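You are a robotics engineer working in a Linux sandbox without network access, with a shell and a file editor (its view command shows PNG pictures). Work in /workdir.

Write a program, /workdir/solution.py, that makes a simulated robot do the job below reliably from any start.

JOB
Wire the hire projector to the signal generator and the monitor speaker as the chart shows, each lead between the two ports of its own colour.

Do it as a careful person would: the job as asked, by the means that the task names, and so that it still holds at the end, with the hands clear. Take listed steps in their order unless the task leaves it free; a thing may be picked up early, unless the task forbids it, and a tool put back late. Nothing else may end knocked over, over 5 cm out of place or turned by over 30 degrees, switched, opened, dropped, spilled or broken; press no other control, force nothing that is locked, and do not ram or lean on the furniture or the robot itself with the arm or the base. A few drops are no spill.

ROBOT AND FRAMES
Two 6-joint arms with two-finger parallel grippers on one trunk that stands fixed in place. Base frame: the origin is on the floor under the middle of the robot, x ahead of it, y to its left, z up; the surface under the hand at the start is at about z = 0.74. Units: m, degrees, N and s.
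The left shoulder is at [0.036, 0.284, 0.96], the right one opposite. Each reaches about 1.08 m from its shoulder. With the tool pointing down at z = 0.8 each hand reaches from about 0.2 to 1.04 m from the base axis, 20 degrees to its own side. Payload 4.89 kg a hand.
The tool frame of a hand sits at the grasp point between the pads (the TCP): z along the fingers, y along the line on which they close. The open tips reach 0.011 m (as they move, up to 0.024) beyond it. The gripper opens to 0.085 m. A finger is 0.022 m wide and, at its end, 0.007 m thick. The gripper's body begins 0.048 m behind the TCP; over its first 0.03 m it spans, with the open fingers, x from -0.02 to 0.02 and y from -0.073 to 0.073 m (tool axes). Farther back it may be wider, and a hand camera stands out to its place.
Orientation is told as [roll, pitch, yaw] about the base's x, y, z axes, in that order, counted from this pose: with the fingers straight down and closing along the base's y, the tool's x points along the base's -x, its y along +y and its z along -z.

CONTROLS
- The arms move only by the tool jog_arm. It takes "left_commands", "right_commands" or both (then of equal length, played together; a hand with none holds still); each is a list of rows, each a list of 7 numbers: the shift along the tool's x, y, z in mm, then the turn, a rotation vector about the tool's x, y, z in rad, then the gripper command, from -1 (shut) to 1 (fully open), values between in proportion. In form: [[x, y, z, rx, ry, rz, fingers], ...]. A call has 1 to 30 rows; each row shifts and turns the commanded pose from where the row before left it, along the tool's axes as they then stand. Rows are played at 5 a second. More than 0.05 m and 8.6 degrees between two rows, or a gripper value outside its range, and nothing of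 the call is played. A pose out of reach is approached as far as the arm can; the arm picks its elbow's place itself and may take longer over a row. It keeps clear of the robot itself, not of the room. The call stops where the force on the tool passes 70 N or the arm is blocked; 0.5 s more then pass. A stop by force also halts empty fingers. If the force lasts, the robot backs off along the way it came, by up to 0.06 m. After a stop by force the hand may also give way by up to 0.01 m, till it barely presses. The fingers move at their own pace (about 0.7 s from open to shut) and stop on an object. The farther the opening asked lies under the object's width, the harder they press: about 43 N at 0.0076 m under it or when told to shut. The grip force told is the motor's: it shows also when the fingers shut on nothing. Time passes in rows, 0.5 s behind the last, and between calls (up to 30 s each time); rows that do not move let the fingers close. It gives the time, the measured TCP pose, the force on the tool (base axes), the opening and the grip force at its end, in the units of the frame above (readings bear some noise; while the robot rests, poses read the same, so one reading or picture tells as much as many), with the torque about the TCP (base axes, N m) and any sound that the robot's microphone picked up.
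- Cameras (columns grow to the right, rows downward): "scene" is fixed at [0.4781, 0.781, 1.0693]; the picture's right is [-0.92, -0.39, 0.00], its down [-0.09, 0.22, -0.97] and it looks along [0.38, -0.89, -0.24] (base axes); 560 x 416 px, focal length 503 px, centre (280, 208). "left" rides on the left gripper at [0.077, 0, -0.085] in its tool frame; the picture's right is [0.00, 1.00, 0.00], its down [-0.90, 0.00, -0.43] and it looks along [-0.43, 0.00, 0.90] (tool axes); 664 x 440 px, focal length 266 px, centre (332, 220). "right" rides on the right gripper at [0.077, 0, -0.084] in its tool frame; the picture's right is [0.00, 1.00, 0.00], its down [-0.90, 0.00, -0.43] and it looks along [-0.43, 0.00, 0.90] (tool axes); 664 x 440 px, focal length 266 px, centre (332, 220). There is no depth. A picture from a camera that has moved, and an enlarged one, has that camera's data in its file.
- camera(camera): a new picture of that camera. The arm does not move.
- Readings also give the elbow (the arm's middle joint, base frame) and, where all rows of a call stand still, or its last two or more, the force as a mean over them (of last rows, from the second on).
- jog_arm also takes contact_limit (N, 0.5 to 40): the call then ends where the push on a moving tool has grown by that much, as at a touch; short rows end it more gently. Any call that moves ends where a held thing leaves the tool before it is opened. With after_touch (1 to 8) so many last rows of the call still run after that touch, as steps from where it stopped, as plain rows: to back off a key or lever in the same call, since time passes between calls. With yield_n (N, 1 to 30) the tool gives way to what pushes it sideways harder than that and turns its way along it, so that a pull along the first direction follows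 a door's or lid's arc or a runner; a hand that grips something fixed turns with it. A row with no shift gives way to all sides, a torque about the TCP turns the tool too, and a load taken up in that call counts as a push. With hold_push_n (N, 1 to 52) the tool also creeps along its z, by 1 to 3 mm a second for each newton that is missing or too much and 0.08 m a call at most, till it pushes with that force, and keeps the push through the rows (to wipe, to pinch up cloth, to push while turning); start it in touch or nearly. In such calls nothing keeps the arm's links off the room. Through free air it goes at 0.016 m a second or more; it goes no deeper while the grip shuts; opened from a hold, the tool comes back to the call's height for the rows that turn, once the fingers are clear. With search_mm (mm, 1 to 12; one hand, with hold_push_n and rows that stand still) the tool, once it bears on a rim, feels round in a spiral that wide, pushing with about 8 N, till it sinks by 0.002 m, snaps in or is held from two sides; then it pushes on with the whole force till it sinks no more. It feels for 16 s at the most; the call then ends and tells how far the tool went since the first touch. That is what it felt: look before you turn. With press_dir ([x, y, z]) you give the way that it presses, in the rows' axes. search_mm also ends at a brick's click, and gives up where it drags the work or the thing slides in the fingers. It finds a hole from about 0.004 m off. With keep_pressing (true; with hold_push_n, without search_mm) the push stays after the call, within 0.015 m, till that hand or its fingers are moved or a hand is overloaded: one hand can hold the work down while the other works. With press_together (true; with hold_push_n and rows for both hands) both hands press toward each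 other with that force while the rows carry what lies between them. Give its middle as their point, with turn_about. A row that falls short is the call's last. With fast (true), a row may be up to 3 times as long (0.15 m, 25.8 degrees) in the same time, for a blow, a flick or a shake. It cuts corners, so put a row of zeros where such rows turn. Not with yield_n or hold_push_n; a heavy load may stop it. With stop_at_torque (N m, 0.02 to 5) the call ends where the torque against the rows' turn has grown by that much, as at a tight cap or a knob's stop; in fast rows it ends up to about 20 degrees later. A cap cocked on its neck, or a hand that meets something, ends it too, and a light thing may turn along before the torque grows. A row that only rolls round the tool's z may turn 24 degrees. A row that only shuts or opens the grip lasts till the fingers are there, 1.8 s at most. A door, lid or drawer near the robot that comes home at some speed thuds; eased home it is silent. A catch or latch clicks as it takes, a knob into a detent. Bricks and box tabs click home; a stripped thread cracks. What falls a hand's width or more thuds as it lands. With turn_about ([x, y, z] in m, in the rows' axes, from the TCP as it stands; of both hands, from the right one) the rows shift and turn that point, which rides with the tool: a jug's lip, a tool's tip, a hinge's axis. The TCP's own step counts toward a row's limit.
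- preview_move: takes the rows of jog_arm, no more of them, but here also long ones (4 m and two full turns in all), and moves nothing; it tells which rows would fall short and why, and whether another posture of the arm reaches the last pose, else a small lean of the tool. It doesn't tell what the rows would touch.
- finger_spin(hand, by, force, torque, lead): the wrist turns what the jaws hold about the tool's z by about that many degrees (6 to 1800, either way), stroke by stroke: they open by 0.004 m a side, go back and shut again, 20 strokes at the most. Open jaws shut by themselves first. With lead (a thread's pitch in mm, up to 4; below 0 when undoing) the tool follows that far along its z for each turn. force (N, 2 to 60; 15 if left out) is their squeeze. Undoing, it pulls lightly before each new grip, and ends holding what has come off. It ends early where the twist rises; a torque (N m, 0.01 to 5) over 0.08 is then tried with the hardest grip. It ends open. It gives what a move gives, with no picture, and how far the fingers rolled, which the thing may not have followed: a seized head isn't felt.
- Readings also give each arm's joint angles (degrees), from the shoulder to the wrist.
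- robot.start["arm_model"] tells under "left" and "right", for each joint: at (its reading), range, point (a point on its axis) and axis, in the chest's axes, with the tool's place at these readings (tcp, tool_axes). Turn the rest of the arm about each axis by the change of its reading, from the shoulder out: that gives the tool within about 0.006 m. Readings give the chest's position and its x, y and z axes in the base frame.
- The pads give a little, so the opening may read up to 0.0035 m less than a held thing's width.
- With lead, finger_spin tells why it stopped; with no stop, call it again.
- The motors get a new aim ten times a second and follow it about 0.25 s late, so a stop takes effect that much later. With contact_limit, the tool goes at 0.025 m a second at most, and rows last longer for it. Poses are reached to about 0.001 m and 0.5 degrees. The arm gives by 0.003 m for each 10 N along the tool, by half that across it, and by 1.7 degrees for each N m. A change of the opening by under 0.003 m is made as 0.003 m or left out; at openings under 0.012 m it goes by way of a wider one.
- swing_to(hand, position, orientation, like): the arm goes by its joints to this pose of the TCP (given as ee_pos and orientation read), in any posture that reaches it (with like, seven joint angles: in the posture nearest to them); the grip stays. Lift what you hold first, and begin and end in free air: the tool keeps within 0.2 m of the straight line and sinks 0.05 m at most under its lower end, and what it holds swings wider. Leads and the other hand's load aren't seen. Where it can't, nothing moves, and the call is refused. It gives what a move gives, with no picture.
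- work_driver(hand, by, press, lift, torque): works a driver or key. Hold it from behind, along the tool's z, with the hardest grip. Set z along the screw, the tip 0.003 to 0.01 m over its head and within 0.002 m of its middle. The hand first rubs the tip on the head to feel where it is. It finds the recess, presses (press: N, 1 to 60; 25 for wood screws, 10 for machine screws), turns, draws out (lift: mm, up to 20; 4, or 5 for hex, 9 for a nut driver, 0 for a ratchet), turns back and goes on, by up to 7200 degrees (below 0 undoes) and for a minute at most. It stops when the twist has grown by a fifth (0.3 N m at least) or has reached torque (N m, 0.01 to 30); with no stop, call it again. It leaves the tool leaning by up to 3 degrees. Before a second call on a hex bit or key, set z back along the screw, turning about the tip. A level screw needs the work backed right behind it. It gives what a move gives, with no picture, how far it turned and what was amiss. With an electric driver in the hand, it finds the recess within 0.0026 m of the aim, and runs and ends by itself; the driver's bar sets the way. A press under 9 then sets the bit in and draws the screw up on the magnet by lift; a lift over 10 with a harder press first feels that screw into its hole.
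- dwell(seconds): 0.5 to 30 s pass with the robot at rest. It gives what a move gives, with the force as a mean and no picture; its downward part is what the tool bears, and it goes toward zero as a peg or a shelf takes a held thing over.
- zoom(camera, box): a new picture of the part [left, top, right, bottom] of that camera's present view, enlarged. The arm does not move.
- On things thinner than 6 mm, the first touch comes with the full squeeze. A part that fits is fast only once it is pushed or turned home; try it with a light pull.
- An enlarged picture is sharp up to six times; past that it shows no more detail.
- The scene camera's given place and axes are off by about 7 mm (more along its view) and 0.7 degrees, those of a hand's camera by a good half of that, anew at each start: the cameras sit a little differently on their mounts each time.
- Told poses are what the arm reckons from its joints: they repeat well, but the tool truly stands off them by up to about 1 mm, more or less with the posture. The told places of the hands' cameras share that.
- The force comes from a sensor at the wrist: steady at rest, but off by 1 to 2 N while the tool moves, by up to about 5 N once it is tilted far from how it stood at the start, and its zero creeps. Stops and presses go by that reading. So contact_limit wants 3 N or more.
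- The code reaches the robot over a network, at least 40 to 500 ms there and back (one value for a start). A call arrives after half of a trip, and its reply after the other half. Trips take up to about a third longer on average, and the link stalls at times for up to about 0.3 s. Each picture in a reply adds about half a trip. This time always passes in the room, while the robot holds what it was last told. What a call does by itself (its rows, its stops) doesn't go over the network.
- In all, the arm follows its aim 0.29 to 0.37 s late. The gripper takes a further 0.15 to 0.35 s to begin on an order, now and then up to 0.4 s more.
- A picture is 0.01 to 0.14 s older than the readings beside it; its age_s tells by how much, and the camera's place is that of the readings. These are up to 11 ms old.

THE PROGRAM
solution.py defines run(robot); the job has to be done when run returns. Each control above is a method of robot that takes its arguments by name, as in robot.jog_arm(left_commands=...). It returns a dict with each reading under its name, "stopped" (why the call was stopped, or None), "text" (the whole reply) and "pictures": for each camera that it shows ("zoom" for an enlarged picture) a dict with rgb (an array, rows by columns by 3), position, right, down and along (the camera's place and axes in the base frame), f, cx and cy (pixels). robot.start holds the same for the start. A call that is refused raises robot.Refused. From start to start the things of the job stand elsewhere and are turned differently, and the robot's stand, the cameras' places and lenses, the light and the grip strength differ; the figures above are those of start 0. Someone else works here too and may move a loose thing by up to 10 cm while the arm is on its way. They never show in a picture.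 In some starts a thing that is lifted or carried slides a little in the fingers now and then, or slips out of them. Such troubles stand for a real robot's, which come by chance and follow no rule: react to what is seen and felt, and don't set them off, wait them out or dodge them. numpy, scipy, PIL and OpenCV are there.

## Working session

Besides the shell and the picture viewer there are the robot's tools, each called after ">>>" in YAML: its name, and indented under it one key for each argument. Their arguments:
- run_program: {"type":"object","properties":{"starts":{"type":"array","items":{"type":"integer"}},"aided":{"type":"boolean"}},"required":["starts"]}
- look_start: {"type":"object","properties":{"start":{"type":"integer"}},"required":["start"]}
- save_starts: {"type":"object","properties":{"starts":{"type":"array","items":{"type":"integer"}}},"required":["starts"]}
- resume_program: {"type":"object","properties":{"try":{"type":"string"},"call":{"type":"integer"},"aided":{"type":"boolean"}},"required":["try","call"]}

Start 0 reads:
time_s: 0.0
left_ee_pos: [0.6114, 0.189, 1.0725]
left_orientation: [0.0, 0.0, 0.0]
left_force: [0.0, 0.0, 0.0]
left_wrist_torque: [0.0, 0.0, 0.0]
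left_finger_gap: 0.0853
left_gripper_force: 0.3
left_joint angles: [9.8, 12.9, 0.0, 85.8, 98.8, 90.0, 9.8]
left_elbow: [0.1529, 0.3969, 1.3739]
right_ee_pos: [0.6131, -0.355, 1.0795]
right_orientation: [0.0, 0.0, 0.0]
right_force: [0.0, 0.0, 0.0]
right_wrist_torque: [0.0, 0.0, 0.0]
right_finger_gap: 0.0853
right_gripper_force: 0.2
right_joint angles: [-7.2, 7.2, 0.0, 91.7, 98.9, 90.0, -7.2]
right_elbow: [0.113, -0.4199, 1.3819]
chest position: [0.0001, 0.0, 0.9597]
chest axes: [[1.0, 0.0, 0.0], [0.0, 1.0, 0.0], [0.0, 0.0, 1.0]]
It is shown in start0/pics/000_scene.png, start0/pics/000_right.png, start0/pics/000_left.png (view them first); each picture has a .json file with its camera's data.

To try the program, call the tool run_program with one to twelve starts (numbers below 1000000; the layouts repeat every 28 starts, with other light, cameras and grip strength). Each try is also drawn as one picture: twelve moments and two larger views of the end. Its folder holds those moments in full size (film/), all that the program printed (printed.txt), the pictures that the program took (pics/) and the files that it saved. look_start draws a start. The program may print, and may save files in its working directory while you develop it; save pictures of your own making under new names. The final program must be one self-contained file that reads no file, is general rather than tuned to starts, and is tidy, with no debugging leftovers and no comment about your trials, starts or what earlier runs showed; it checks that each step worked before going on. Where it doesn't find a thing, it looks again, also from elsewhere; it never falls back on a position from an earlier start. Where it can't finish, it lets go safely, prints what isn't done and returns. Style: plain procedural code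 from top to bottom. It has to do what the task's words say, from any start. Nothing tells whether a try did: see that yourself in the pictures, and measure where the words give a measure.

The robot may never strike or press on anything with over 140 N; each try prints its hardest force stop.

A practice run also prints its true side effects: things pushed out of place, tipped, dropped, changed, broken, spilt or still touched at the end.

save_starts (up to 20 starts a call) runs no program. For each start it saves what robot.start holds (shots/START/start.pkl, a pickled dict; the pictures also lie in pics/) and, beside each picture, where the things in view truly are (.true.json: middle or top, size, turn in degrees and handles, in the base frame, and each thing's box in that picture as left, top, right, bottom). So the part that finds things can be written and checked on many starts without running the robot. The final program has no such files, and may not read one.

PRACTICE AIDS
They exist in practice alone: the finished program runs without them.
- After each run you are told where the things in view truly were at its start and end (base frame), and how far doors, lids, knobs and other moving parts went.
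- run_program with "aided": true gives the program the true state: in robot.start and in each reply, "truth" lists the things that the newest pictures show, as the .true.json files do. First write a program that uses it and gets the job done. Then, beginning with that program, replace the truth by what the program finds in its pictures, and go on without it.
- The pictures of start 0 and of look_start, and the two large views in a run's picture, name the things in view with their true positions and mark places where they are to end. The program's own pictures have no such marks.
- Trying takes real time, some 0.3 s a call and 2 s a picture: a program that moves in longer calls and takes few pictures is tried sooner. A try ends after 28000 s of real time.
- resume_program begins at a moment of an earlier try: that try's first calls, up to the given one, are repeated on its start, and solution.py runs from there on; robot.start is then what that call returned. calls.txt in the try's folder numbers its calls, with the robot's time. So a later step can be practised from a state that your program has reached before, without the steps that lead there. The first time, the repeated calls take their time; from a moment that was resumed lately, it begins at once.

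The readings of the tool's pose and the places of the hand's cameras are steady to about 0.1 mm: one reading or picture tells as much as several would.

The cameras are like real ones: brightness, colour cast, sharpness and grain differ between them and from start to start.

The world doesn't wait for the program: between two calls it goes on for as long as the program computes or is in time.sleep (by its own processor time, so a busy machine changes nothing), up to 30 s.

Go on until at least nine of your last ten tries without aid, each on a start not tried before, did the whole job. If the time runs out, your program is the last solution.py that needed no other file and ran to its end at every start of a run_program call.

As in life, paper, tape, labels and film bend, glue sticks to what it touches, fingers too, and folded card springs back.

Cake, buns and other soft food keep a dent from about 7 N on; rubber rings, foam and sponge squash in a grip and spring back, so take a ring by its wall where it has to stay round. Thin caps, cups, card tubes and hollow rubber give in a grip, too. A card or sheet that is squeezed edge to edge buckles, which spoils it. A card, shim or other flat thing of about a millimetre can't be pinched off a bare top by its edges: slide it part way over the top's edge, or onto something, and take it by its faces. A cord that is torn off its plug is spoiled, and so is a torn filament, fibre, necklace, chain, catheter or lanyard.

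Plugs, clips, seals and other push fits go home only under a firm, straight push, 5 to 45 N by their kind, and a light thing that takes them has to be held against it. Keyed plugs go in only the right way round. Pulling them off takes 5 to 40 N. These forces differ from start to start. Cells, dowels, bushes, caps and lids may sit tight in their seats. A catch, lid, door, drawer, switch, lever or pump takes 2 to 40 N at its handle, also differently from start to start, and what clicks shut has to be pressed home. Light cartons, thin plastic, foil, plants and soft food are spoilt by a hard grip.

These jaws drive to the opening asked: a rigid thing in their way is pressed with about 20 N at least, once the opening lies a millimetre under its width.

```bash
cd /workdir; ls -laR . | head -50; cat start0/pics/*.json; nproc; free -g; python3 -V; pip list 2>/dev/null
```

```text
.:
total 16
drwxr-xr-x  4 agent agent 4096 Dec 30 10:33 .
drwxr-xr-x 22 root  root  4096 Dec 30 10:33 ..
drwxr-xr-x  2 agent agent 4096 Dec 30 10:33 pics
drwxr-xr-x  3 agent agent 4096 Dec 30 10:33 start0

./pics:
total 8
drwxr-xr-x 2 agent agent 4096 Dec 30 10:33 .
drwxr-xr-x 4 agent agent 4096 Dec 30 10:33 ..

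./start0:
total 12
drwxr-xr-x 3 agent agent 4096 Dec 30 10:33 .
drwxr-xr-x 4 agent agent 4096 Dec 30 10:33 ..
drwxr-xr-x 2 agent agent 4096 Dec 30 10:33 pics

./start0/pics:
total 1188
drwxr-xr-x 2 agent agent   4096 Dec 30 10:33 .
drwxr-xr-x 3 agent agent   4096 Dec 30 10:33 ..
-rw-r--r-- 1 agent agent    197 Jan  1  1970 000_left.json
-rw-r--r-- 1 agent agent 375675 Jan  1  1970 000_left.png
-rw-r--r-- 1 agent agent    197 Jan  1  1970 000_right.json
-rw-r--r-- 1 agent agent 430053 Jan  1  1970 000_right.png
-rw-r--r-- 1 agent agent    198 Jan  1  1970 000_scene.json
-rw-r--r-- 1 agent agent 388065 Jan  1  1970 000_scene.png
{"position": [0.5339, 0.1897, 1.1575], "right": [-0.0007, 1.0, -0.0005], "down": [0.9026, 0.0009, 0.4306], "along": [0.4306, -0.0001, -0.9026], "f": 265.7, "cx": 332.0, "cy": 220.0, "age_s": 0.041}{"position": [0.536, -0.3555, 1.1636], "right": [0.0005, 1.0, -0.0008], "down": [0.9023, -0.0001, 0.4311], "along": [0.4311, -0.0009, -0.9023], "f": 265.7, "cx": 332.0, "cy": 220.0, "age_s": 0.016}{"position": [0.4781, 0.781, 1.0693], "right": [-0.9214, -0.3887, 0.0], "down": [-0.0931, 0.2208, -0.9709], "along": [0.3774, -0.8945, -0.2396], "f": 503.4, "cx": 280.0, "cy": 208.0, "age_s": 0.091}2
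               total        used        free      shared  buff/cache   available
Mem:               3           0           3           0           0           3
Swap:              0           0           0
Python 3.13.15
```

View /workdir/start0/pics/000_scene.png

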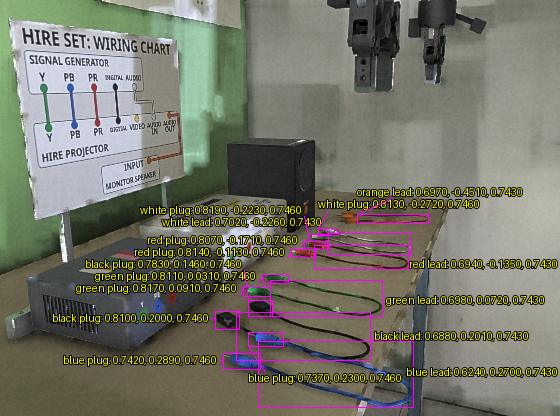

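View /workdir/start0/pics/000_right.png

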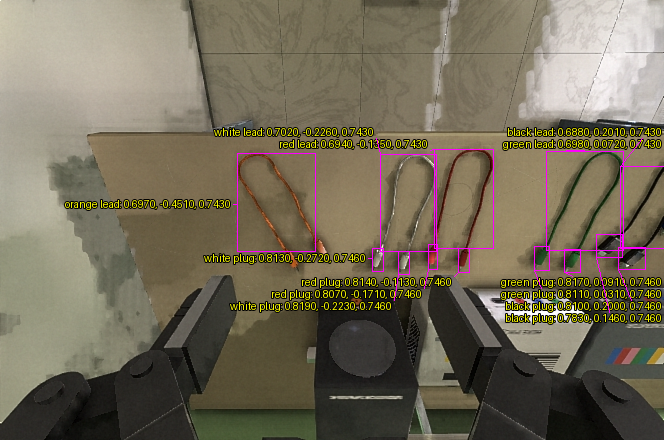

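View /workdir/start0/pics/000_left.png

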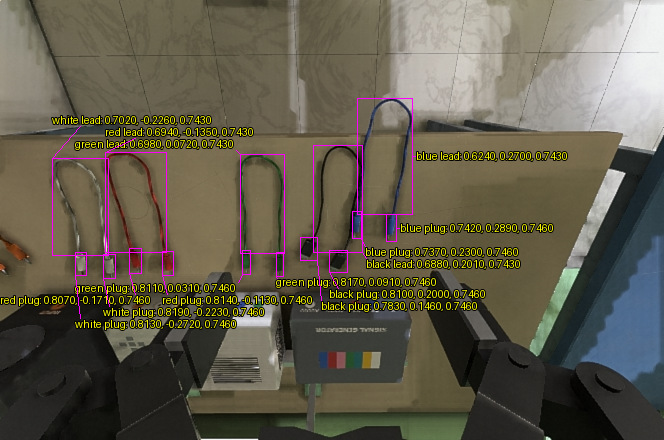

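>>> save_starts:
  starts: [0,1,2,3,4,5,6,7,8,9,10,11,12,13]

```text
shots/0: start.pkl, pics/000_scene.true.json, pics/000_right.true.json, pics/000_left.true.json
shots/1: start.pkl, pics/000_scene.true.json, pics/000_right.true.json, pics/000_left.true.json
shots/2: start.pkl, pics/000_scene.true.json, pics/000_right.true.json, pics/000_left.true.json
shots/3: start.pkl, pics/000_scene.true.json, pics/000_right.true.json, pics/000_left.true.json
shots/4: start.pkl, pics/000_scene.true.json, pics/000_right.true.json, pics/000_left.true.json
shots/5: start.pkl, pics/000_scene.true.json, pics/000_right.true.json, pics/000_left.true.json
shots/6: start.pkl, pics/000_scene.true.json, pics/000_right.true.json, pics/000_left.true.json
shots/7: start.pkl, pics/000_scene.true.json, pics/000_right.true.json, pics/000_left.true.json
shots/8: start.pkl, pics/000_scene.true.json, pics/000_right.true.json, pics/000_left.true.json
shots/9: start.pkl, pics/000_scene.true.json, pics/000_right.true.json, pics/000_left.true.json
shots/10: start.pkl, pics/000_scene.true.json, pics/000_right.true.json, pics/000_left.true.json
shots/11: start.pkl, pics/000_scene.true.json, pics/000_right.true.json, pics/000_left.true.json
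shots/12: start.pkl, pics/000_scene.true.json, pics/000_right.true.json, pics/000_left.true.json
shots/13: start.pkl, pics/000_scene.true.json, pics/000_right.true.json, pics/000_left.true.json
```

```bash
cd /workdir; ls; python3 -c "
import numpy, scipy, PIL, cv2
print(numpy.__version__, scipy.__version__, PIL.__version__, cv2.__version__)"
```

```text
pics
shots
start0
2.3.5 1.16.1 12.3.0 4.12.0
```

```bash
cd /workdir; ls -R shots/0; cat shots/0/pics/000_scene.true.json; echo; cat shots/0/pics/000_left.true.json; echo; python3 -c "
import pickle
s=pickle.load(open('shots/0/start.pkl','rb'))
for k,v in s.items():
    if k!='pictures': print(k, v)
print({k:{a:(b if a!='rgb' else b.shape) for a,b in v.items()} for k,v in s['pictures'].items()})
"
```

```text
shots/0:
pics
start.pkl

shots/0/pics:
000_left.json
000_left.png
000_left.true.json
000_right.json
000_right.png
000_right.true.json
000_scene.json
000_scene.png
000_scene.true.json
{"time_s": 0.0, "things": [{"name": "green lead", "centre": [0.698, 0.072, 0.743], "corners": [[0.787, 0.033, 0.746], [0.793, 0.093, 0.746], [0.633, 0.101, 0.742], [0.626, 0.055, 0.742]], "top_z": 0.746, "box": [270, 280, 382, 316]}, {"name": "green plug", "centre": [0.817, 0.091, 0.746], "size": [0.012, 0.012, 0.052], "yaw": -96.0, "tilt": 90, "foot_top_z": [0.74, 0.752], "box": [243, 286, 270, 296]}, {"name": "green plug", "centre": [0.811, 0.031, 0.746], "size": [0.012, 0.012, 0.052], "yaw": -96.0, "tilt": 90, "foot_top_z": [0.74, 0.752], "box": [262, 274, 288, 283]}, {"name": "blue lead", "centre": [0.624, 0.27, 0.743], "corners": [[0.713, 0.232, 0.746], [0.718, 0.292, 0.746], [0.557, 0.3, 0.741], [0.549, 0.257, 0.74]], "top_z": 0.746, "box": [258, 341, 413, 407]}, {"name": "blue plug", "centre": [0.742, 0.289, 0.746], "size": [0.012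, 0.012, 0.052], "yaw": -95.0, "tilt": 90, "foot_top_z": [0.74, 0.753], "box": [223, 353, 260, 369]}, {"name": "blue plug", "centre": [0.737, 0.23, 0.746], "size": [0.012, 0.012, 0.052], "yaw": -95.0, "tilt": 90, "foot_top_z": [0.74, 0.752], "box": [248, 332, 283, 346]}, {"name": "red lead", "centre": [0.694, -0.135, 0.743], "corners": [[0.783, -0.17, 0.746], [0.79, -0.111, 0.746], [0.624, -0.108, 0.742], [0.621, -0.155, 0.742]], "top_z": 0.746, "box": [314, 245, 408, 269]}, {"name": "red plug", "centre": [0.814, -0.113, 0.746], "size": [0.012, 0.012, 0.052], "yaw": -93.0, "tilt": 90, "foot_top_z": [0.74, 0.752], "box": [291, 249, 315, 257]}, {"name": "red plug", "centre": [0.807, -0.171, 0.746], "size": [0.012, 0.012, 0.052], "yaw": -92.0, "tilt": 90, "foot_top_z": [0.74, 0.753], "box": [304, 241, 327, 249]}, {"name": "black lead", "centre": [0.688, 0.201, 0.743], "corners": [[0.764, 0.156, 0.746], [0.791, 0.209, 0.746], [0.62, 0.226, 0.742], [0.611, 0.188, 0.742]], "top_z": 0.746, "box": [236, 312, 370, 360]}, {"name": "black plug", "centre": [0.81, 0.2, 0.746], "size": [0.021, 0.012, 0.047], "yaw": -117.0, "tilt": 90, "foot_top_z": [0.74, 0.752], "box": [215, 311, 239, 329]}, {"name": "black plug", "centre": [0.783, 0.146, 0.746], "size": [0.021, 0.012, 0.047], "yaw": -117.0, "tilt": 90, "foot_top_z": [0.74, 0.752], "box": [248, 300, 272, 316]}, {"name": "white lead", "centre": [0.702, -0.226, 0.743], "corners": [[0.79, -0.266, 0.746], [0.796, -0.218, 0.746], [0.638, -0.196, 0.742], [0.626, -0.237, 0.742]], "top_z": 0.746, "box": [328, 233, 411, 254]}, {"name": "white plug", "centre": [0.819, -0.223, 0.746], "size": [0.012, 0.012, 0.052], "yaw": -101.0, "tilt": 90, "foot_top_z": [0.74, 0.752], "box": [308, 234, 328, 241]}, {"name": "white plug", "centre": [0.813, -0.272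, 0.746], "size": [0.012, 0.012, 0.052], "yaw": -105.0, "tilt": 90, "foot_top_z": [0.74, 0.752], "box": [318, 228, 338, 235]}, {"name": "orange lead", "centre": [0.697, -0.451, 0.743], "corners": [[0.639, -0.502, 0.742], [0.793, -0.44, 0.746], [0.768, -0.385, 0.746], [0.621, -0.464, 0.742]], "top_z": 0.746, "box": [357, 214, 428, 223]}]}
{"time_s": 0.0, "things": [{"name": "green lead", "centre": [0.698, 0.072, 0.743], "corners": [[0.787, 0.033, 0.746], [0.793, 0.093, 0.746], [0.633, 0.101, 0.742], [0.626, 0.055, 0.742]], "top_z": 0.746, "box": [240, 154, 284, 253]}, {"name": "green plug", "centre": [0.817, 0.091, 0.746], "size": [0.012, 0.012, 0.052], "yaw": -96.0, "tilt": 90, "foot_top_z": [0.74, 0.752], "box": [276, 252, 283, 276]}, {"name": "green plug", "centre": [0.811, 0.031, 0.746], "size": [0.012, 0.012, 0.052], "yaw": -96.0, "tilt": 90, "foot_top_z": [0.74, 0.752], "box": [242, 250, 250, 274]}, {"name": "blue lead", "centre": [0.624, 0.27, 0.743], "corners": [[0.713, 0.232, 0.746], [0.718, 0.292, 0.746], [0.557, 0.3, 0.741], [0.549, 0.257, 0.74]], "top_z": 0.746, "box": [357, 98, 412, 214]}, {"name": "blue plug", "centre": [0.742, 0.289, 0.746], "size": [0.012, 0.012, 0.052], "yaw": -95.0, "tilt": 90, "foot_top_z": [0.74, 0.753], "box": [386, 214, 396, 241]}, {"name": "blue plug", "centre": [0.737, 0.23, 0.746], "size": [0.012, 0.012, 0.052], "yaw": -95.0, "tilt": 90, "foot_top_z": [0.74, 0.752], "box": [352, 211, 361, 238]}, {"name": "red lead", "centre": [0.694, -0.135, 0.743], "corners": [[0.783, -0.17, 0.746], [0.79, -0.111, 0.746], [0.624, -0.108, 0.742], [0.621, -0.155, 0.742]], "top_z": 0.746, "box": [105, 152, 166, 252]}, {"name": "red plug", "centre": [0.814, -0.113, 0.746], "size": [0.012, 0.012, 0.052], "yaw": -93.0, "tilt": 90, "foot_top_z": [0.74,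 0.752], "box": [162, 251, 173, 275]}, {"name": "red plug", "centre": [0.807, -0.171, 0.746], "size": [0.012, 0.012, 0.052], "yaw": -92.0, "tilt": 90, "foot_top_z": [0.74, 0.753], "box": [129, 248, 141, 273]}, {"name": "black lead", "centre": [0.688, 0.201, 0.743], "corners": [[0.764, 0.156, 0.746], [0.791, 0.209, 0.746], [0.62, 0.226, 0.742], [0.611, 0.188, 0.742]], "top_z": 0.746, "box": [313, 145, 362, 252]}, {"name": "black plug", "centre": [0.81, 0.2, 0.746], "size": [0.021, 0.012, 0.047], "yaw": -117.0, "tilt": 90, "foot_top_z": [0.74, 0.752], "box": [329, 250, 347, 272]}, {"name": "black plug", "centre": [0.783, 0.146, 0.746], "size": [0.021, 0.012, 0.047], "yaw": -117.0, "tilt": 90, "foot_top_z": [0.74, 0.752], "box": [300, 237, 317, 260]}, {"name": "white lead", "centre": [0.702, -0.226, 0.743], "corners": [[0.79, -0.266, 0.746], [0.796, -0.218, 0.746], [0.638, -0.196, 0.742], [0.626, -0.237, 0.742]], "top_z": 0.746, "box": [52, 158, 108, 255]}, {"name": "white plug", "centre": [0.819, -0.223, 0.746], "size": [0.012, 0.012, 0.052], "yaw": -101.0, "tilt": 90, "foot_top_z": [0.74, 0.752], "box": [103, 254, 115, 278]}, {"name": "white plug", "centre": [0.813, -0.272, 0.746], "size": [0.012, 0.012, 0.052], "yaw": -105.0, "tilt": 90, "foot_top_z": [0.74, 0.752], "box": [75, 252, 86, 275]}, {"name": "orange lead", "centre": [0.697, -0.451, 0.743], "corners": [[0.639, -0.502, 0.742], [0.793, -0.44, 0.746], [0.768, -0.385, 0.746], [0.621, -0.464, 0.742]], "top_z": 0.746}]}
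stopped None
text time_s: 0.0
left_ee_pos: [0.6114, 0.189, 1.0725]
left_orientation: [0.0, 0.0, 0.0]
left_force: [0.0, 0.0, 0.0]
left_wrist_torque: [0.0, 0.0, 0.0]
left_finger_gap: 0.0853
left_gripper_force: 0.3
left_joint angles: [9.8, 12.9, 0.0, 85.8, 98.8, 90.0, 9.8]
left_elbow: [0.1529, 0.3969, 1.3739]
right_ee_pos: [0.6131, -0.355, 1.0795]
right_orientation: [0.0, 0.0, 0.0]
right_force: [0.0, 0.0, 0.0]
right_wrist_torque: [0.0, 0.0, 0.0]
right_finger_gap: 0.0853
right_gripper_force: 0.2
right_joint angles: [-7.2, 7.2, 0.0, 91.7, 98.9, 90.0, -7.2]
right_elbow: [0.113, -0.4199, 1.3819]
chest position: [0.0001, 0.0, 0.9597]
chest axes: [[1.0, 0.0, 0.0], [0.0, 1.0, 0.0], [0.0, 0.0, 1.0]]
time_s 0.0
left_ee_pos [0.6114, 0.189, 1.0725]
left_orientation [0.0, 0.0, 0.0]
left_force [0.0, 0.0, 0.0]
left_wrist_torque [0.0, 0.0, 0.0]
left_finger_gap 0.0853
left_gripper_force 0.3
left_joint angles [9.8, 12.9, 0.0, 85.8, 98.8, 90.0, 9.8]
left_elbow [0.1529, 0.3969, 1.3739]
right_ee_pos [0.6131, -0.355, 1.0795]
right_orientation [0.0, 0.0, 0.0]
right_force [0.0, 0.0, 0.0]
right_wrist_torque [0.0, 0.0, 0.0]
right_finger_gap 0.0853
right_gripper_force 0.2
right_joint angles [-7.2, 7.2, 0.0, 91.7, 98.9, 90.0, -7.2]
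right_elbow [0.113, -0.4199, 1.3819]
chest position [0.0001, 0.0, 0.9597]
chest axes [[1.0, 0.0, 0.0], [0.0, 1.0, 0.0], [0.0, 0.0, 1.0]]
arm_model {'left': {'at': [9.8, 12.95, 0.0, 85.81, 98.77, 90.03, 9.83], 'range': [[-170.0, 170.0], [-95.0, 112.0], [0.0, 0.0], [2.0, 164.0], [-66.0, 273.0], [-170.0, 170.0], [-175.0, 175.0]], 'point': [[0.06, 0.42, 0.0], [0.0365, 0.284, 0.0], [0.0365, 0.284, 0.0], [0.1527, 0.3969, 0.4142], [0.5344, 0.331, 0.3545], [0.5128, 0.2058, 0.3545], [0.6114, 0.1889, 0.2545]], 'axis': [[0.0, 0.0, -1.0], [0.1701, 0.9854, 0.0], [0.0, 0.0, 0.0], [0.1701, 0.9854, 0.0], [-0.1701, -0.9854, 0.0], [0.9854, -0.1701, 0.0002], [-0.0003, -0.0005, 1.0]], 'slides': [False, False, False, False, False, False, False], 'tcp': [0.6114, 0.1889, 0.1124], 'tool_axes': [[-1.0, -0.0005, -0.0003], [-0.0005, 1.0, 0.0005], [0.0003, 0.0005, -1.0]]}, 'right': {'at': [-7.21, 7.16, 0.0, 91.69, 98.89, 89.98, -7.18], 'range': [[-170.0, 170.0], [-95.0, 112.0], [0.0, 0.0], [2.0, 164.0], [-66.0, 273.0], [-170.0, 170.0], [-175.0, 175.0]], 'point': [[0.06, -0.42, 0.0], [0.0773, -0.2831, 0.0], [0.0773, -0.2831, 0.0], [0.1134, -0.4197, 0.4217], [0.4977, -0.4683, 0.3614], [0.5136, -0.3423, 0.3614], [0.6129, -0.3548, 0.2615]], 'axis': [[0.0, 0.0, 1.0], [0.1255, 0.9921, 0.0], [0.0, 0.0, 0.0], [0.1255, 0.9921, 0.0], [-0.1255, -0.9921, 0.0], [-0.9921, 0.1255, -0.0008], [0.0009, 0.0003, -1.0]], 'slides': [False, False, False, False, False, False, False], 'tcp': [0.613, -0.3548, 0.1194], 'tool_axes': [[-1.0, 0.0005, -0.0009], [0.0005, 1.0, 0.0003], [0.0009, 0.0003, -1.0]]}}
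{'scene': {'position': array([0.4781, 0.781 , 1.0693]), 'right': array([-0.9214, -0.3887,  0.    ]), 'down': array([-0.0931,  0.2208, -0.9709]), 'along': array([ 0.3774, -0.8945, -0.2396]), 'f': 503.4, 'cx': 280.0, 'cy': 208.0, 'age_s': 0.091, 'rgb': (416, 560, 3)}, 'right': {'position': array([ 0.536 , -0.3555,  1.1636]), 'right': array([ 5.e-04,  1.e+00, -8.e-04]), 'down': array([ 9.023e-01, -1.000e-04,  4.311e-01]), 'along': array([ 4.311e-01, -9.000e-04, -9.023e-01]), 'f': 265.7, 'cx': 332.0, 'cy': 220.0, 'age_s': 0.016, 'rgb': (440, 664, 3)}, 'left': {'position': array([0.5339, 0.1897, 1.1575]), 'right': array([-7.e-04,  1.e+00, -5.e-04]), 'down': array([9.026e-01, 9.000e-04, 4.306e-01]), 'along': array([ 4.306e-01, -1.000e-04, -9.026e-01]), 'f': 265.7, 'cx': 332.0, 'cy': 220.0, 'age_s': 0.041, 'rgb': (440, 664, 3)}}
```

>>> save_starts:
  starts: [14,15,16,17,18,19,20,21,22,23,24,25,26,27]

```text
shots/14: start.pkl, pics/000_scene.true.json, pics/000_right.true.json, pics/000_left.true.json
shots/15: start.pkl, pics/000_scene.true.json, pics/000_right.true.json, pics/000_left.true.json
shots/16: start.pkl, pics/000_scene.true.json, pics/000_right.true.json, pics/000_left.true.json
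shots/17: start.pkl, pics/000_scene.true.json, pics/000_right.true.json, pics/000_left.true.json
shots/18: start.pkl, pics/000_scene.true.json, pics/000_right.true.json, pics/000_left.true.json
shots/19: start.pkl, pics/000_scene.true.json, pics/000_right.true.json, pics/000_left.true.json
shots/20: start.pkl, pics/000_scene.true.json, pics/000_right.true.json, pics/000_left.true.json
shots/21: start.pkl, pics/000_scene.true.json, pics/000_right.true.json, pics/000_left.true.json
shots/22: start.pkl, pics/000_scene.true.json, pics/000_right.true.json, pics/000_left.true.json
shots/23: start.pkl, pics/000_scene.true.json, pics/000_right.true.json, pics/000_left.true.json
shots/24: start.pkl, pics/000_scene.true.json, pics/000_right.true.json, pics/000_left.true.json
shots/25: start.pkl, pics/000_scene.true.json, pics/000_right.true.json, pics/000_left.true.json
shots/26: start.pkl, pics/000_scene.true.json, pics/000_right.true.json, pics/000_left.true.json
shots/27: start.pkl, pics/000_scene.true.json, pics/000_right.true.json, pics/000_left.true.json
```

```bash
cd /workdir; mkdir -p v; cat > mont.py <<'E'
import sys, pickle, cv2, numpy as np
def mont(ims, cols, scale=1.0):
    ims=[cv2.resize(i,None,fx=scale,fy=scale,interpolation=cv2.INTER_AREA if scale<1 else cv2.INTER_CUBIC) for i in ims]
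    h=max(i.shape[0] for i in ims); w=max(i.shape[1] for i in ims)
    rows=(len(ims)+cols-1)//cols
    o=np.zeros((rows*h,cols*w,3),np.uint8)
    for k,i in enumerate(ims):
        o[k//cols*h:k//cols*h+i.shape[0],k%cols*w:k%cols*w+i.shape[1]]=i
    return o
if __name__=='__main__':
    # mont.py out cols scale files...
    cv2.imwrite(sys.argv[1],mont([cv2.imread(f) for f in sys.argv[4:]],int(sys.argv[2]),float(sys.argv[3])))
E
python3 mont.py v/a.png 3 1 shots/{0,1,2,3,4,5,6,7,8}/pics/000_scene.png
python3 mont.py v/b.png 3 0.9 shots/{0,1,2,3,4,5,6,7,8}/pics/000_left.png
```

```text
(no output)
```

View /workdir/v/a.png

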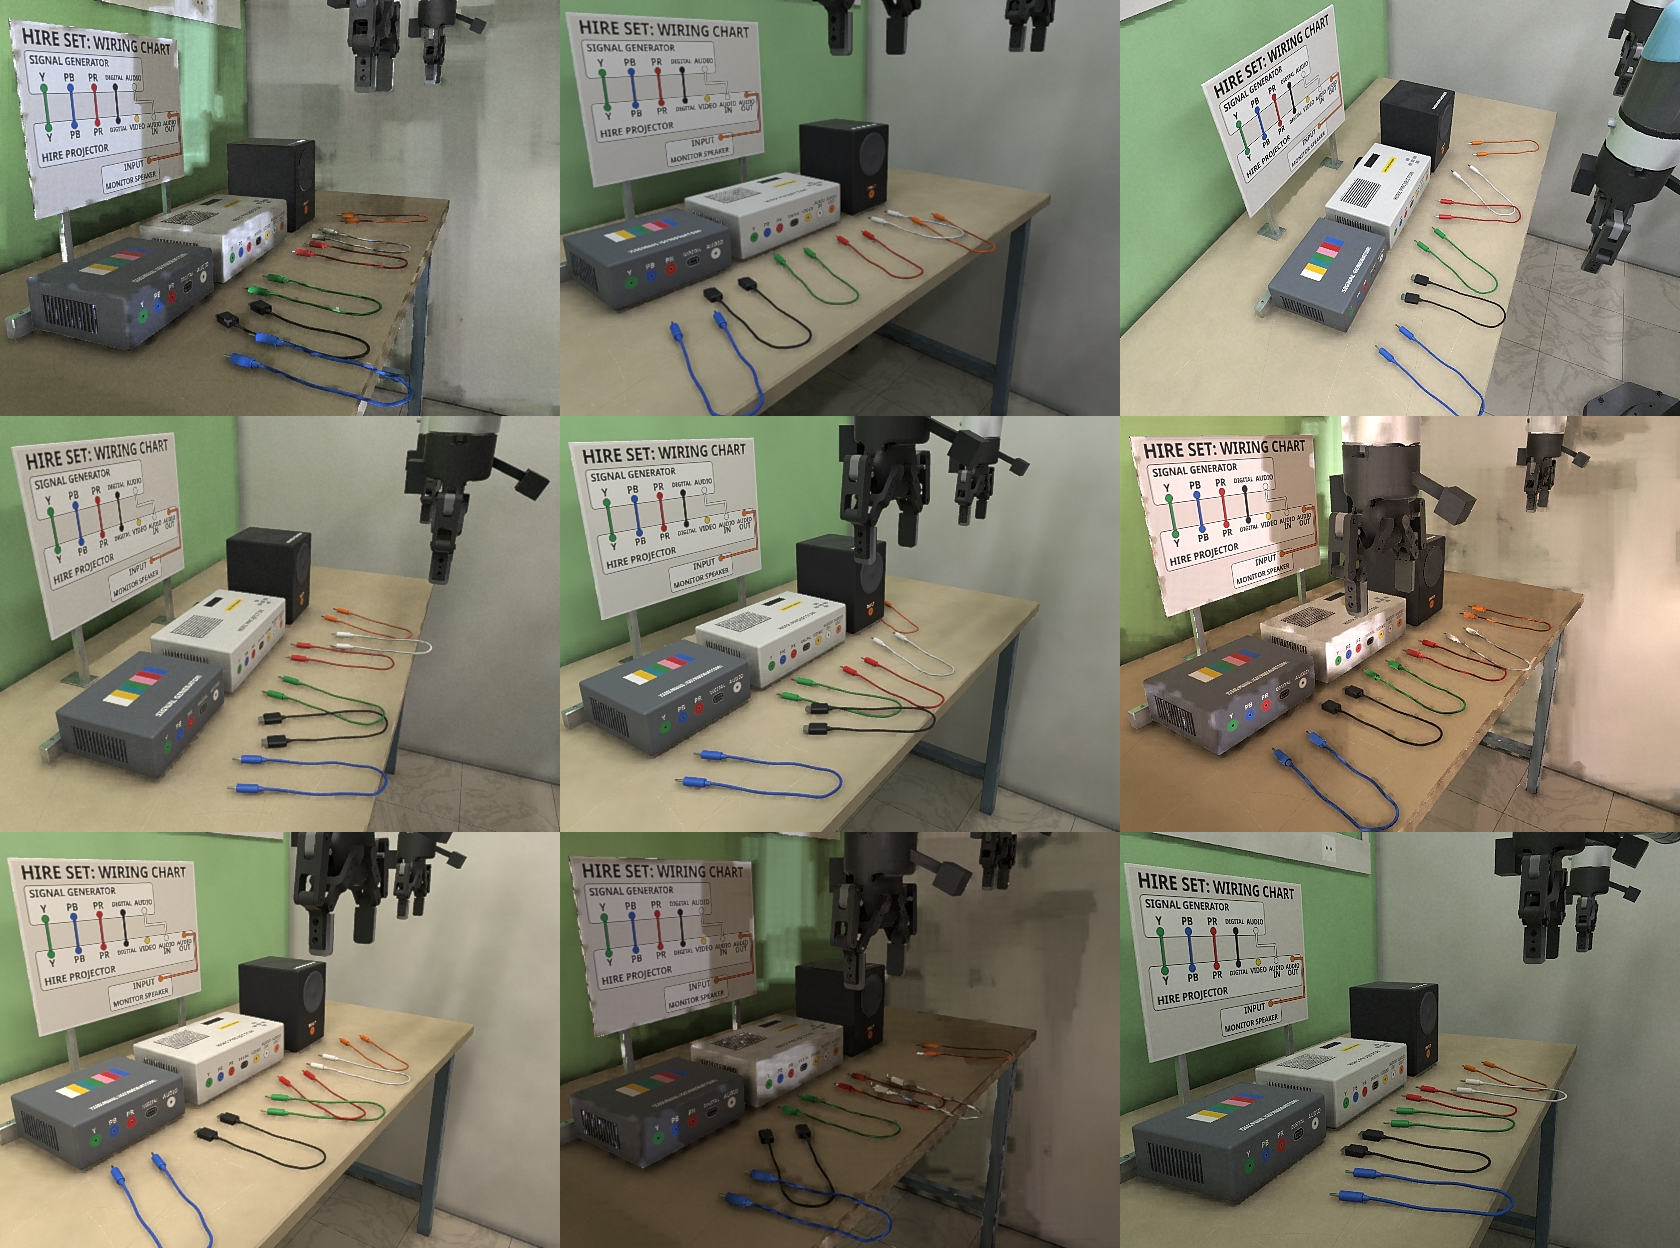

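View /workdir/v/b.png

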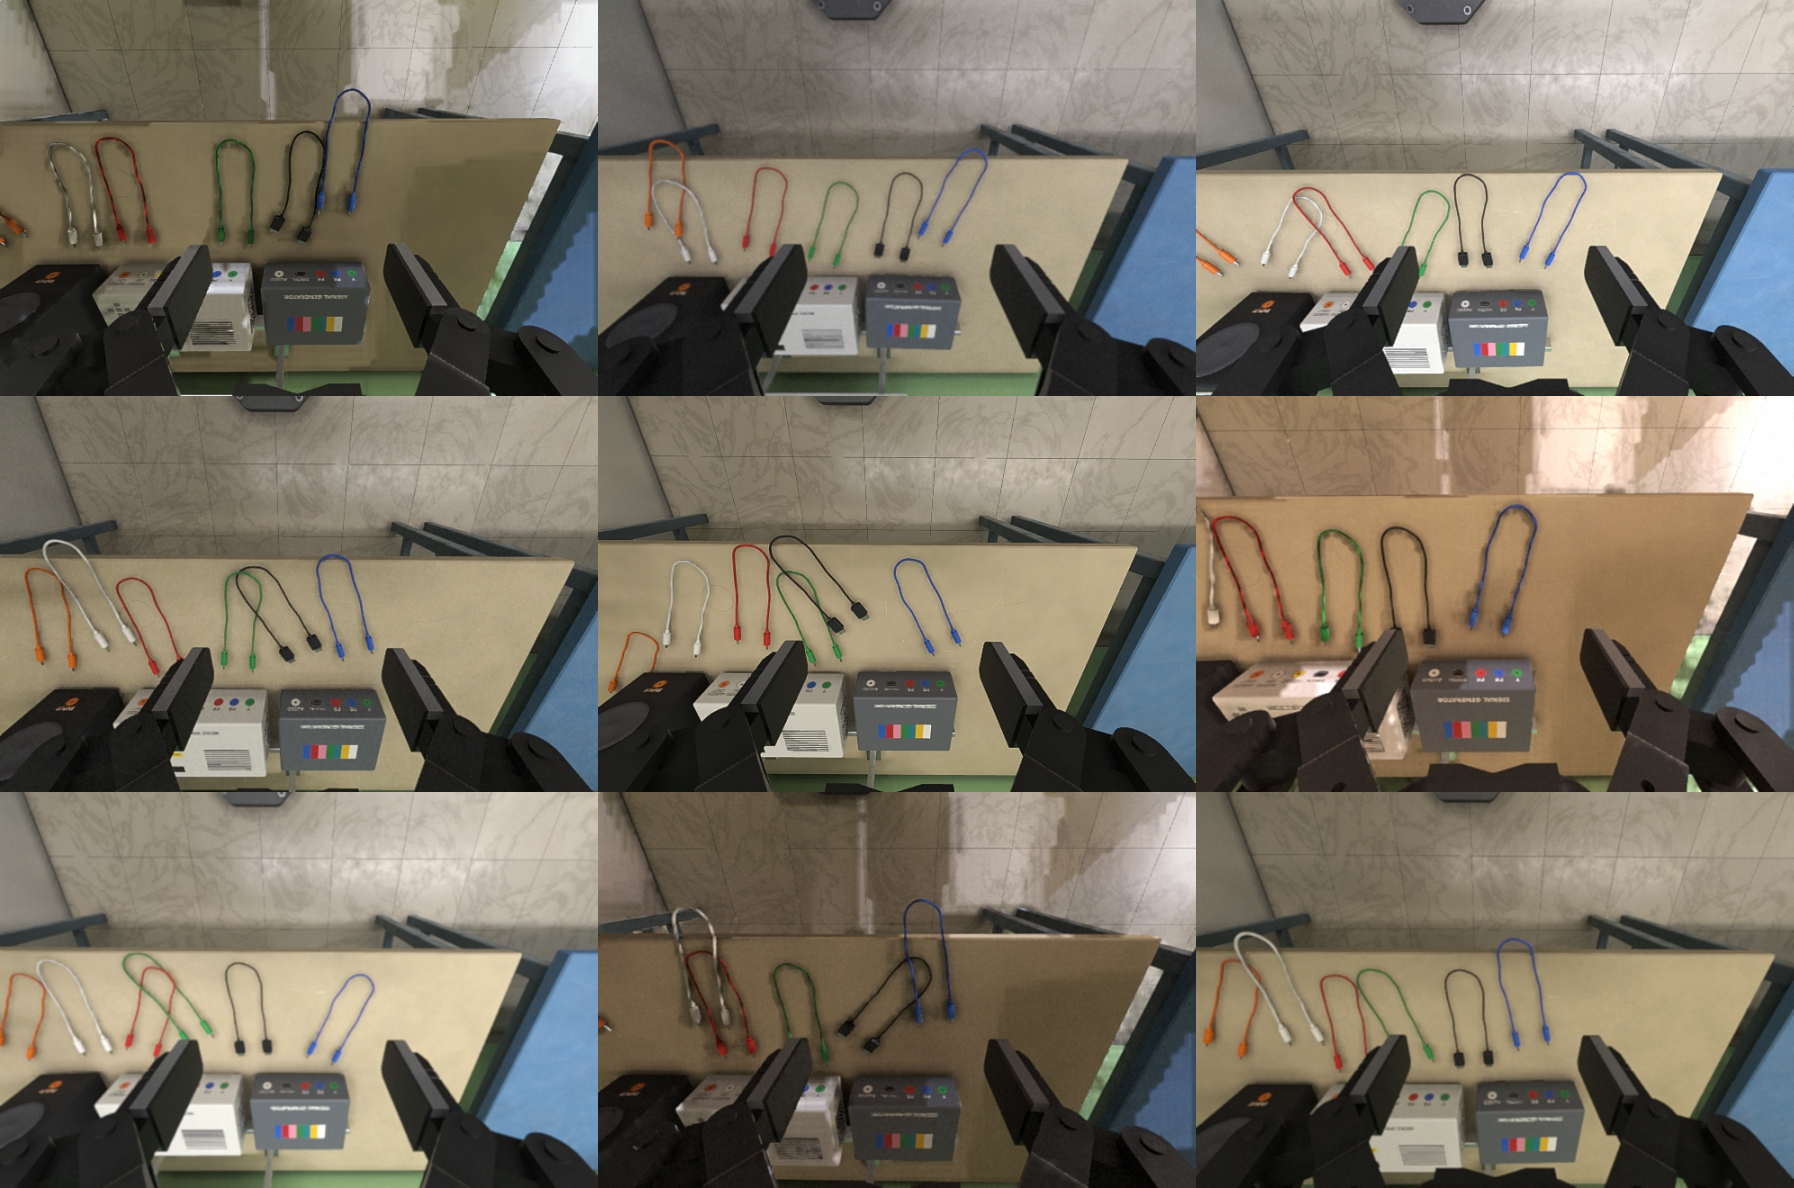

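```bash
cd /workdir; python3 mont.py v/a.png 4 0.8 shots/{9,10,11,12,13,14,15,16,17,18,19,20,21,22,23,24,25,26,27}/pics/000_scene.png
python3 - <<'E'
import json,pickle,glob
names=set()
for s in range(28):
    st=pickle.load(open(f'shots/{s}/start.pkl','rb'))
    th={}
    for c in ['scene','left','right']:
        for t in json.load(open(f'shots/{s}/pics/000_{c}.true.json'))['things']:
            names.add(t['name'])
            th[(t['name'],tuple(t['centre']))]=t
    print(s, st['left_ee_pos'], st['right_ee_pos'], st['chest position'], st['pictures']['left']['f'], st['pictures']['right']['f'])
    print('   ', ' '.join(f"{k[0][:3]}({k[1][0]:.2f},{k[1][1]:.2f},{k[1][2]:.3f},{t['yaw']+90:.0f})" for k,t in sorted(th.items(),key=lambda kv:-kv[0][1][1]) if 'plug' in k[0]))
print(names)
E
```

```text
0 [0.6114, 0.189, 1.0725] [0.6131, -0.355, 1.0795] [0.0001, 0.0, 0.9597] 265.7 265.7
    blu(0.74,0.29,0.746,-5) blu(0.74,0.23,0.746,-5) bla(0.81,0.20,0.746,-27) bla(0.78,0.15,0.746,-27) gre(0.82,0.09,0.746,-6) gre(0.81,0.03,0.746,-6) red(0.81,-0.11,0.746,-3) red(0.81,-0.17,0.746,-2) whi(0.82,-0.22,0.746,-11) whi(0.81,-0.27,0.746,-15)
1 [0.531, 0.1807, 1.1136] [0.5162, -0.2183, 1.1146] [-0.0001, -0.0001, 0.9599] 265.7 265.7
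    blu(0.77,0.29,0.746,-21) blu(0.75,0.23,0.746,-21) bla(0.81,0.20,0.746,-11) bla(0.80,0.14,0.746,-11) gre(0.83,0.04,0.746,-21) gre(0.81,-0.02,0.746,-21) red(0.80,-0.11,0.746,-22) red(0.78,-0.16,0.746,-22) whi(0.82,-0.25,0.746,-2) whi(0.82,-0.31,0.746,-2)
2 [0.5207, 0.2077, 1.0749] [0.5044, -0.2443, 1.1013] [-0.0002, 0.0001, 0.9598] 265.7 265.7
    blu(0.79,0.32,0.746,-18) blu(0.77,0.27,0.746,-18) bla(0.79,0.19,0.746,10) bla(0.78,0.14,0.746,2) gre(0.82,0.04,0.746,-22) gre(0.79,-0.01,0.746,-27) red(0.80,-0.07,0.746,20) red(0.81,-0.13,0.746,13) whi(0.82,-0.25,0.746,-35) whi(0.78,-0.29,0.746,-34)
3 [0.5514, 0.1019, 1.0512] [0.6033, -0.3238, 1.0274] [0.0001, -0.0001, 0.9599] 265.7 265.7
    blu(0.76,0.24,0.746,18) blu(0.78,0.19,0.746,18) bla(0.76,0.13,0.746,28) bla(0.79,0.08,0.746,31) gre(0.81,0.01,0.746,-4) gre(0.80,-0.05,0.746,-9) red(0.81,-0.14,0.746,8) red(0.82,-0.20,0.746,8) whi(0.74,-0.23,0.746,13) whi(0.76,-0.28,0.746,13)
4 [0.5631, 0.2005, 1.076] [0.6603, -0.3247, 1.024] [0.0001, 0.0001, 0.9599] 265.7 265.7
    blu(0.78,0.33,0.746,26) blu(0.81,0.27,0.746,26) bla(0.72,0.13,0.746,34) bla(0.75,0.08,0.746,36) gre(0.82,0.07,0.746,13) gre(0.84,0.02,0.746,13) red(0.79,-0.07,0.746,-13) red(0.78,-0.13,0.746,-13) whi(0.81,-0.23,0.746,-25) whi(0.79,-0.28,0.746,-25)
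5 [0.6403, 0.2592, 1.0205] [0.6752, -0.4244, 1.0264] [-0.0001, -0.0001, 0.96] 265.7 265.7
    blu(0.81,0.28,0.746,-14) blu(0.79,0.22,0.746,-14) bla(0.83,0.14,0.746,-3) bla(0.82,0.08,0.746,-3) gre(0.83,0.01,0.746,-14) gre(0.82,-0.05,0.746,-14) red(0.81,-0.11,0.746,-5) red(0.81,-0.17,0.746,-5) whi(0.78,-0.23,0.746,-24) whi(0.76,-0.28,0.746,-24)
6 [0.5369, 0.1607, 1.0869] [0.6698, -0.3989, 1.069] [-0.0003, 0.0001, 0.9599] 265.7 265.7
    blu(0.83,0.25,0.746,-21) blu(0.81,0.19,0.746,-21) bla(0.80,0.10,0.746,3) bla(0.80,0.04,0.746,3) gre(0.75,-0.03,0.746,23) gre(0.78,-0.08,0.746,21) red(0.81,-0.15,0.746,-26) red(0.79,-0.20,0.746,-27) whi(0.80,-0.25,0.746,4) whi(0.80,-0.31,0.746,4)
7 [0.5781, 0.2079, 1.0417] [0.6201, -0.3293, 1.1283] [0.0, 0.0001, 0.9599] 265.7 265.7
    blu(0.72,0.30,0.746,10) blu(0.73,0.24,0.746,9) bla(0.80,0.15,0.746,-39) bla(0.76,0.11,0.746,-39) gre(0.83,0.06,0.746,2) gre(0.83,0.00,0.746,2) red(0.81,-0.08,0.746,-3) whi(0.74,-0.11,0.746,-6) red(0.81,-0.14,0.746,2) whi(0.73,-0.17,0.746,-5)
8 [0.5515, 0.1017, 1.0428] [0.5555, -0.4207, 1.0304] [0.0001, 0.0, 0.9599] 265.7 265.7
    blu(0.75,0.20,0.746,14) blu(0.77,0.15,0.746,14) bla(0.81,0.09,0.746,5) bla(0.81,0.03,0.746,5) gre(0.80,-0.03,0.746,17) gre(0.81,-0.09,0.746,17) red(0.83,-0.16,0.746,-5) red(0.82,-0.22,0.746,-5) whi(0.75,-0.24,0.746,9) whi(0.75,-0.30,0.746,3)
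9 [0.553, 0.0915, 1.0918] [0.6679, -0.3952, 1.0851] [0.0001, -0.0001, 0.9598] 265.7 265.7
    blu(0.74,0.20,0.746,13) blu(0.76,0.14,0.746,13) bla(0.82,0.07,0.746,-14) bla(0.78,0.01,0.746,-25) gre(0.82,-0.04,0.746,-23) gre(0.81,-0.10,0.746,-25) red(0.79,-0.14,0.746,-11) red(0.78,-0.20,0.746,-11) whi(0.76,-0.31,0.746,31) whi(0.79,-0.36,0.746,31)
10 [0.5417, 0.1443, 1.0863] [0.6815, -0.3672, 1.0516] [0.0, -0.0001, 0.96] 265.7 265.7
    blu(0.82,0.40,0.746,7) blu(0.83,0.34,0.746,7) bla(0.79,0.22,0.746,29) bla(0.82,0.16,0.746,29) gre(0.81,0.10,0.746,29) gre(0.84,0.05,0.746,29) red(0.78,-0.06,0.746,18) red(0.80,-0.12,0.746,21) whi(0.79,-0.16,0.746,-1) whi(0.79,-0.22,0.746,-2)
11 [0.6955, 0.2985, 1.0419] [0.6046, -0.3417, 1.1054] [0.0001, -0.0001, 0.9602] 265.7 265.7
    blu(0.78,0.33,0.746,19) blu(0.79,0.28,0.746,15) bla(0.81,0.15,0.746,-28) bla(0.78,0.10,0.746,-29) gre(0.84,0.01,0.746,0) gre(0.84,-0.05,0.746,0) red(0.80,-0.09,0.746,20) red(0.82,-0.15,0.746,20) whi(0.78,-0.20,0.746,18) whi(0.80,-0.25,0.746,18)
12 [0.5793, 0.1359, 1.0742] [0.496, -0.2605, 1.0849] [0.0001, 0.0001, 0.9601] 265.7 265.7
    blu(0.77,0.26,0.746,-18) blu(0.75,0.20,0.746,-18) bla(0.78,0.14,0.746,-2) bla(0.78,0.08,0.746,-2) gre(0.79,0.03,0.746,20) gre(0.81,-0.03,0.746,20) red(0.80,-0.10,0.746,32) red(0.83,-0.14,0.746,33) whi(0.81,-0.21,0.746,-23) whi(0.78,-0.26,0.746,-25)
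13 [0.5429, 0.1399, 1.1221] [0.5308, -0.2759, 1.0961] [-0.0001, 0.0002, 0.9599] 265.7 265.7
    blu(0.78,0.34,0.746,-4) blu(0.78,0.28,0.746,-4) bla(0.83,0.15,0.746,-7) bla(0.83,0.09,0.746,-7) gre(0.77,0.04,0.746,12) gre(0.78,-0.02,0.746,12) red(0.80,-0.09,0.746,-10) red(0.79,-0.14,0.746,-10) whi(0.81,-0.23,0.746,21) whi(0.83,-0.29,0.746,21)
14 [0.5459, 0.1273, 1.0271] [0.6767, -0.3957, 1.0614] [0.0001, -0.0001, 0.96] 265.7 265.7
    blu(0.80,0.29,0.746,4) blu(0.80,0.23,0.746,5) bla(0.78,0.19,0.746,-18) bla(0.76,0.13,0.746,-20) gre(0.83,0.06,0.746,-25) gre(0.81,0.00,0.746,-25) red(0.79,-0.10,0.746,12) red(0.80,-0.15,0.746,12) whi(0.78,-0.23,0.746,-4) whi(0.79,-0.29,0.746,1)
15 [0.5479, 0.118, 1.1215] [0.6391, -0.3049, 1.0306] [0.0002, 0.0001, 0.96] 265.7 265.7
    blu(0.80,0.34,0.746,-2) blu(0.80,0.28,0.746,-2) bla(0.81,0.19,0.746,-16) bla(0.79,0.14,0.746,-16) gre(0.83,0.08,0.746,-21) gre(0.81,0.03,0.746,-21) red(0.80,-0.08,0.746,-25) red(0.78,-0.13,0.746,-25) whi(0.74,-0.18,0.746,8) whi(0.75,-0.24,0.746,8)
16 [0.5673, 0.2787, 1.1036] [0.6725, -0.2534, 1.0297] [-0.0001, -0.0001, 0.9598] 265.7 265.7
    blu(0.72,0.39,0.746,17) blu(0.74,0.33,0.746,17) bla(0.81,0.29,0.746,3) bla(0.81,0.23,0.746,3) gre(0.83,0.14,0.746,-3) gre(0.83,0.07,0.746,-3) red(0.78,0.03,0.746,-11) red(0.77,-0.03,0.746,-11) whi(0.83,-0.15,0.746,-7) whi(0.82,-0.21,0.746,-7)
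17 [0.6461, 0.2035, 1.0736] [0.5944, -0.3218, 1.0697] [-0.0001, -0.0, 0.9601] 265.7 265.7
    blu(0.79,0.34,0.746,13) blu(0.80,0.28,0.746,13) bla(0.80,0.17,0.746,-6) bla(0.79,0.11,0.746,-6) gre(0.78,0.03,0.746,24) gre(0.81,-0.03,0.746,24) red(0.82,-0.09,0.746,9) red(0.83,-0.15,0.746,13) whi(0.78,-0.20,0.746,-22) whi(0.73,-0.27,0.746,-37)
18 [0.6425, 0.2645, 1.0545] [0.5809, -0.2961, 1.0659] [0.0001, 0.0001, 0.96] 265.7 265.7
    blu(0.75,0.25,0.746,-10) blu(0.74,0.19,0.746,-10) bla(0.73,0.13,0.746,7) gre(0.80,0.09,0.746,6) bla(0.74,0.07,0.746,8) gre(0.81,0.03,0.746,6) red(0.81,-0.05,0.746,-4) red(0.80,-0.11,0.746,-4) whi(0.78,-0.19,0.746,23) whi(0.81,-0.24,0.746,23)
19 [0.5482, 0.1172, 1.1033] [0.5984, -0.3909, 1.1028] [0.0, 0.0001, 0.9601] 265.7 265.7
    blu(0.80,0.25,0.746,-2) blu(0.80,0.19,0.746,-2) bla(0.74,0.11,0.746,10) bla(0.75,0.05,0.746,10) gre(0.80,-0.01,0.746,4) gre(0.80,-0.07,0.746,4) red(0.79,-0.15,0.746,23) red(0.81,-0.21,0.746,20) whi(0.80,-0.30,0.746,211) whi(0.81,-0.36,0.746,172)
20 [0.5696, 0.2846, 1.0864] [0.54, -0.1516, 1.0951] [-0.0, -0.0, 0.96] 265.7 265.7
    blu(0.76,0.41,0.746,-4) blu(0.75,0.35,0.746,-4) bla(0.79,0.28,0.746,21) bla(0.81,0.23,0.746,18) gre(0.84,0.17,0.746,-6) gre(0.83,0.11,0.746,-6) red(0.77,0.03,0.746,26) red(0.79,-0.03,0.746,24) whi(0.81,-0.14,0.746,-24) whi(0.78,-0.20,0.746,-24)
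21 [0.5372, 0.1605, 1.0599] [0.6565, -0.3873, 1.0629] [-0.0001, -0.0, 0.96] 265.7 265.7
    blu(0.79,0.34,0.746,-6) blu(0.79,0.28,0.746,-6) bla(0.76,0.20,0.746,-19) bla(0.74,0.14,0.746,-19) gre(0.80,0.09,0.746,-14) gre(0.78,0.03,0.746,-14) red(0.82,-0.03,0.746,-8) red(0.81,-0.09,0.746,-8) whi(0.77,-0.14,0.746,26) whi(0.80,-0.19,0.746,26)
22 [0.5519, 0.098, 1.0627] [0.5637, -0.3759, 1.1066] [-0.0, 0.0001, 0.9599] 265.7 265.7
    blu(0.69,0.11,0.746,20) bla(0.79,0.06,0.746,8) blu(0.71,0.05,0.746,20) bla(0.80,-0.00,0.746,9) gre(0.79,-0.09,0.746,2) gre(0.79,-0.15,0.746,2) red(0.80,-0.22,0.746,12) red(0.81,-0.28,0.746,12) whi(0.79,-0.33,0.746,6) whi(0.79,-0.39,0.746,6)
23 [0.6192, 0.2118, 1.0949] [0.5967, -0.305, 1.0486] [-0.0003, 0.0002, 0.9601] 265.7 265.7
    blu(0.81,0.29,0.746,-1) blu(0.81,0.23,0.746,-1) bla(0.83,0.15,0.746,-17) bla(0.81,0.10,0.746,-17) gre(0.83,0.05,0.746,-2) gre(0.83,-0.01,0.746,-2) red(0.82,-0.07,0.746,-19) red(0.80,-0.12,0.746,-19) whi(0.75,-0.19,0.746,13) whi(0.76,-0.24,0.746,13)
24 [0.6166, 0.1796, 1.0887] [0.535, -0.3374, 1.0418] [-0.0002, -0.0001, 0.9601] 265.7 265.7
    blu(0.76,0.31,0.746,-8) blu(0.76,0.26,0.746,-8) bla(0.78,0.18,0.746,8) bla(0.79,0.12,0.746,8) gre(0.82,0.04,0.746,13) gre(0.83,-0.02,0.746,13) red(0.81,-0.08,0.746,-1) red(0.80,-0.13,0.746,-6) whi(0.79,-0.18,0.746,-33) whi(0.75,-0.23,0.746,-38)
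25 [0.619, 0.2241, 1.1202] [0.5164, -0.2183, 1.0515] [0.0, -0.0001, 0.9602] 265.7 265.7
    blu(0.80,0.41,0.746,209) blu(0.82,0.36,0.746,172) bla(0.81,0.23,0.746,160) bla(0.77,0.19,0.746,118) gre(0.79,0.13,0.746,12) gre(0.80,0.07,0.746,12) red(0.83,-0.01,0.746,-8) red(0.82,-0.07,0.746,-8) whi(0.81,-0.15,0.746,-19) whi(0.79,-0.21,0.746,-19)
26 [0.6093, 0.1743, 1.113] [0.6728, -0.421, 1.0664] [0.0002, -0.0001, 0.9599] 265.7 265.7
    blu(0.82,0.30,0.746,-38) blu(0.78,0.25,0.746,-38) gre(0.82,0.08,0.746,13) bla(0.75,0.07,0.746,-8) gre(0.83,0.02,0.746,13) bla(0.74,0.02,0.746,-8) red(0.77,-0.05,0.746,12) red(0.78,-0.11,0.746,12) whi(0.79,-0.19,0.746,-8) whi(0.78,-0.25,0.746,-8)
27 [0.5255, 0.1954, 1.0855] [0.6113, -0.3096, 1.066] [-0.0002, -0.0002, 0.9602] 265.7 265.7
    blu(0.78,0.39,0.746,35) blu(0.81,0.34,0.746,35) bla(0.78,0.24,0.746,2) bla(0.78,0.18,0.746,0) gre(0.80,0.14,0.746,-3) gre(0.80,0.07,0.746,-3) red(0.79,0.01,0.746,22) red(0.81,-0.04,0.746,22) whi(0.78,-0.14,0.746,12) whi(0.79,-0.20,0.746,12)
{'orange lead', 'white plug', 'blue lead', 'green plug', 'green lead', 'red plug', 'blue plug', 'red lead', 'black lead', 'white lead', 'black plug'}
```

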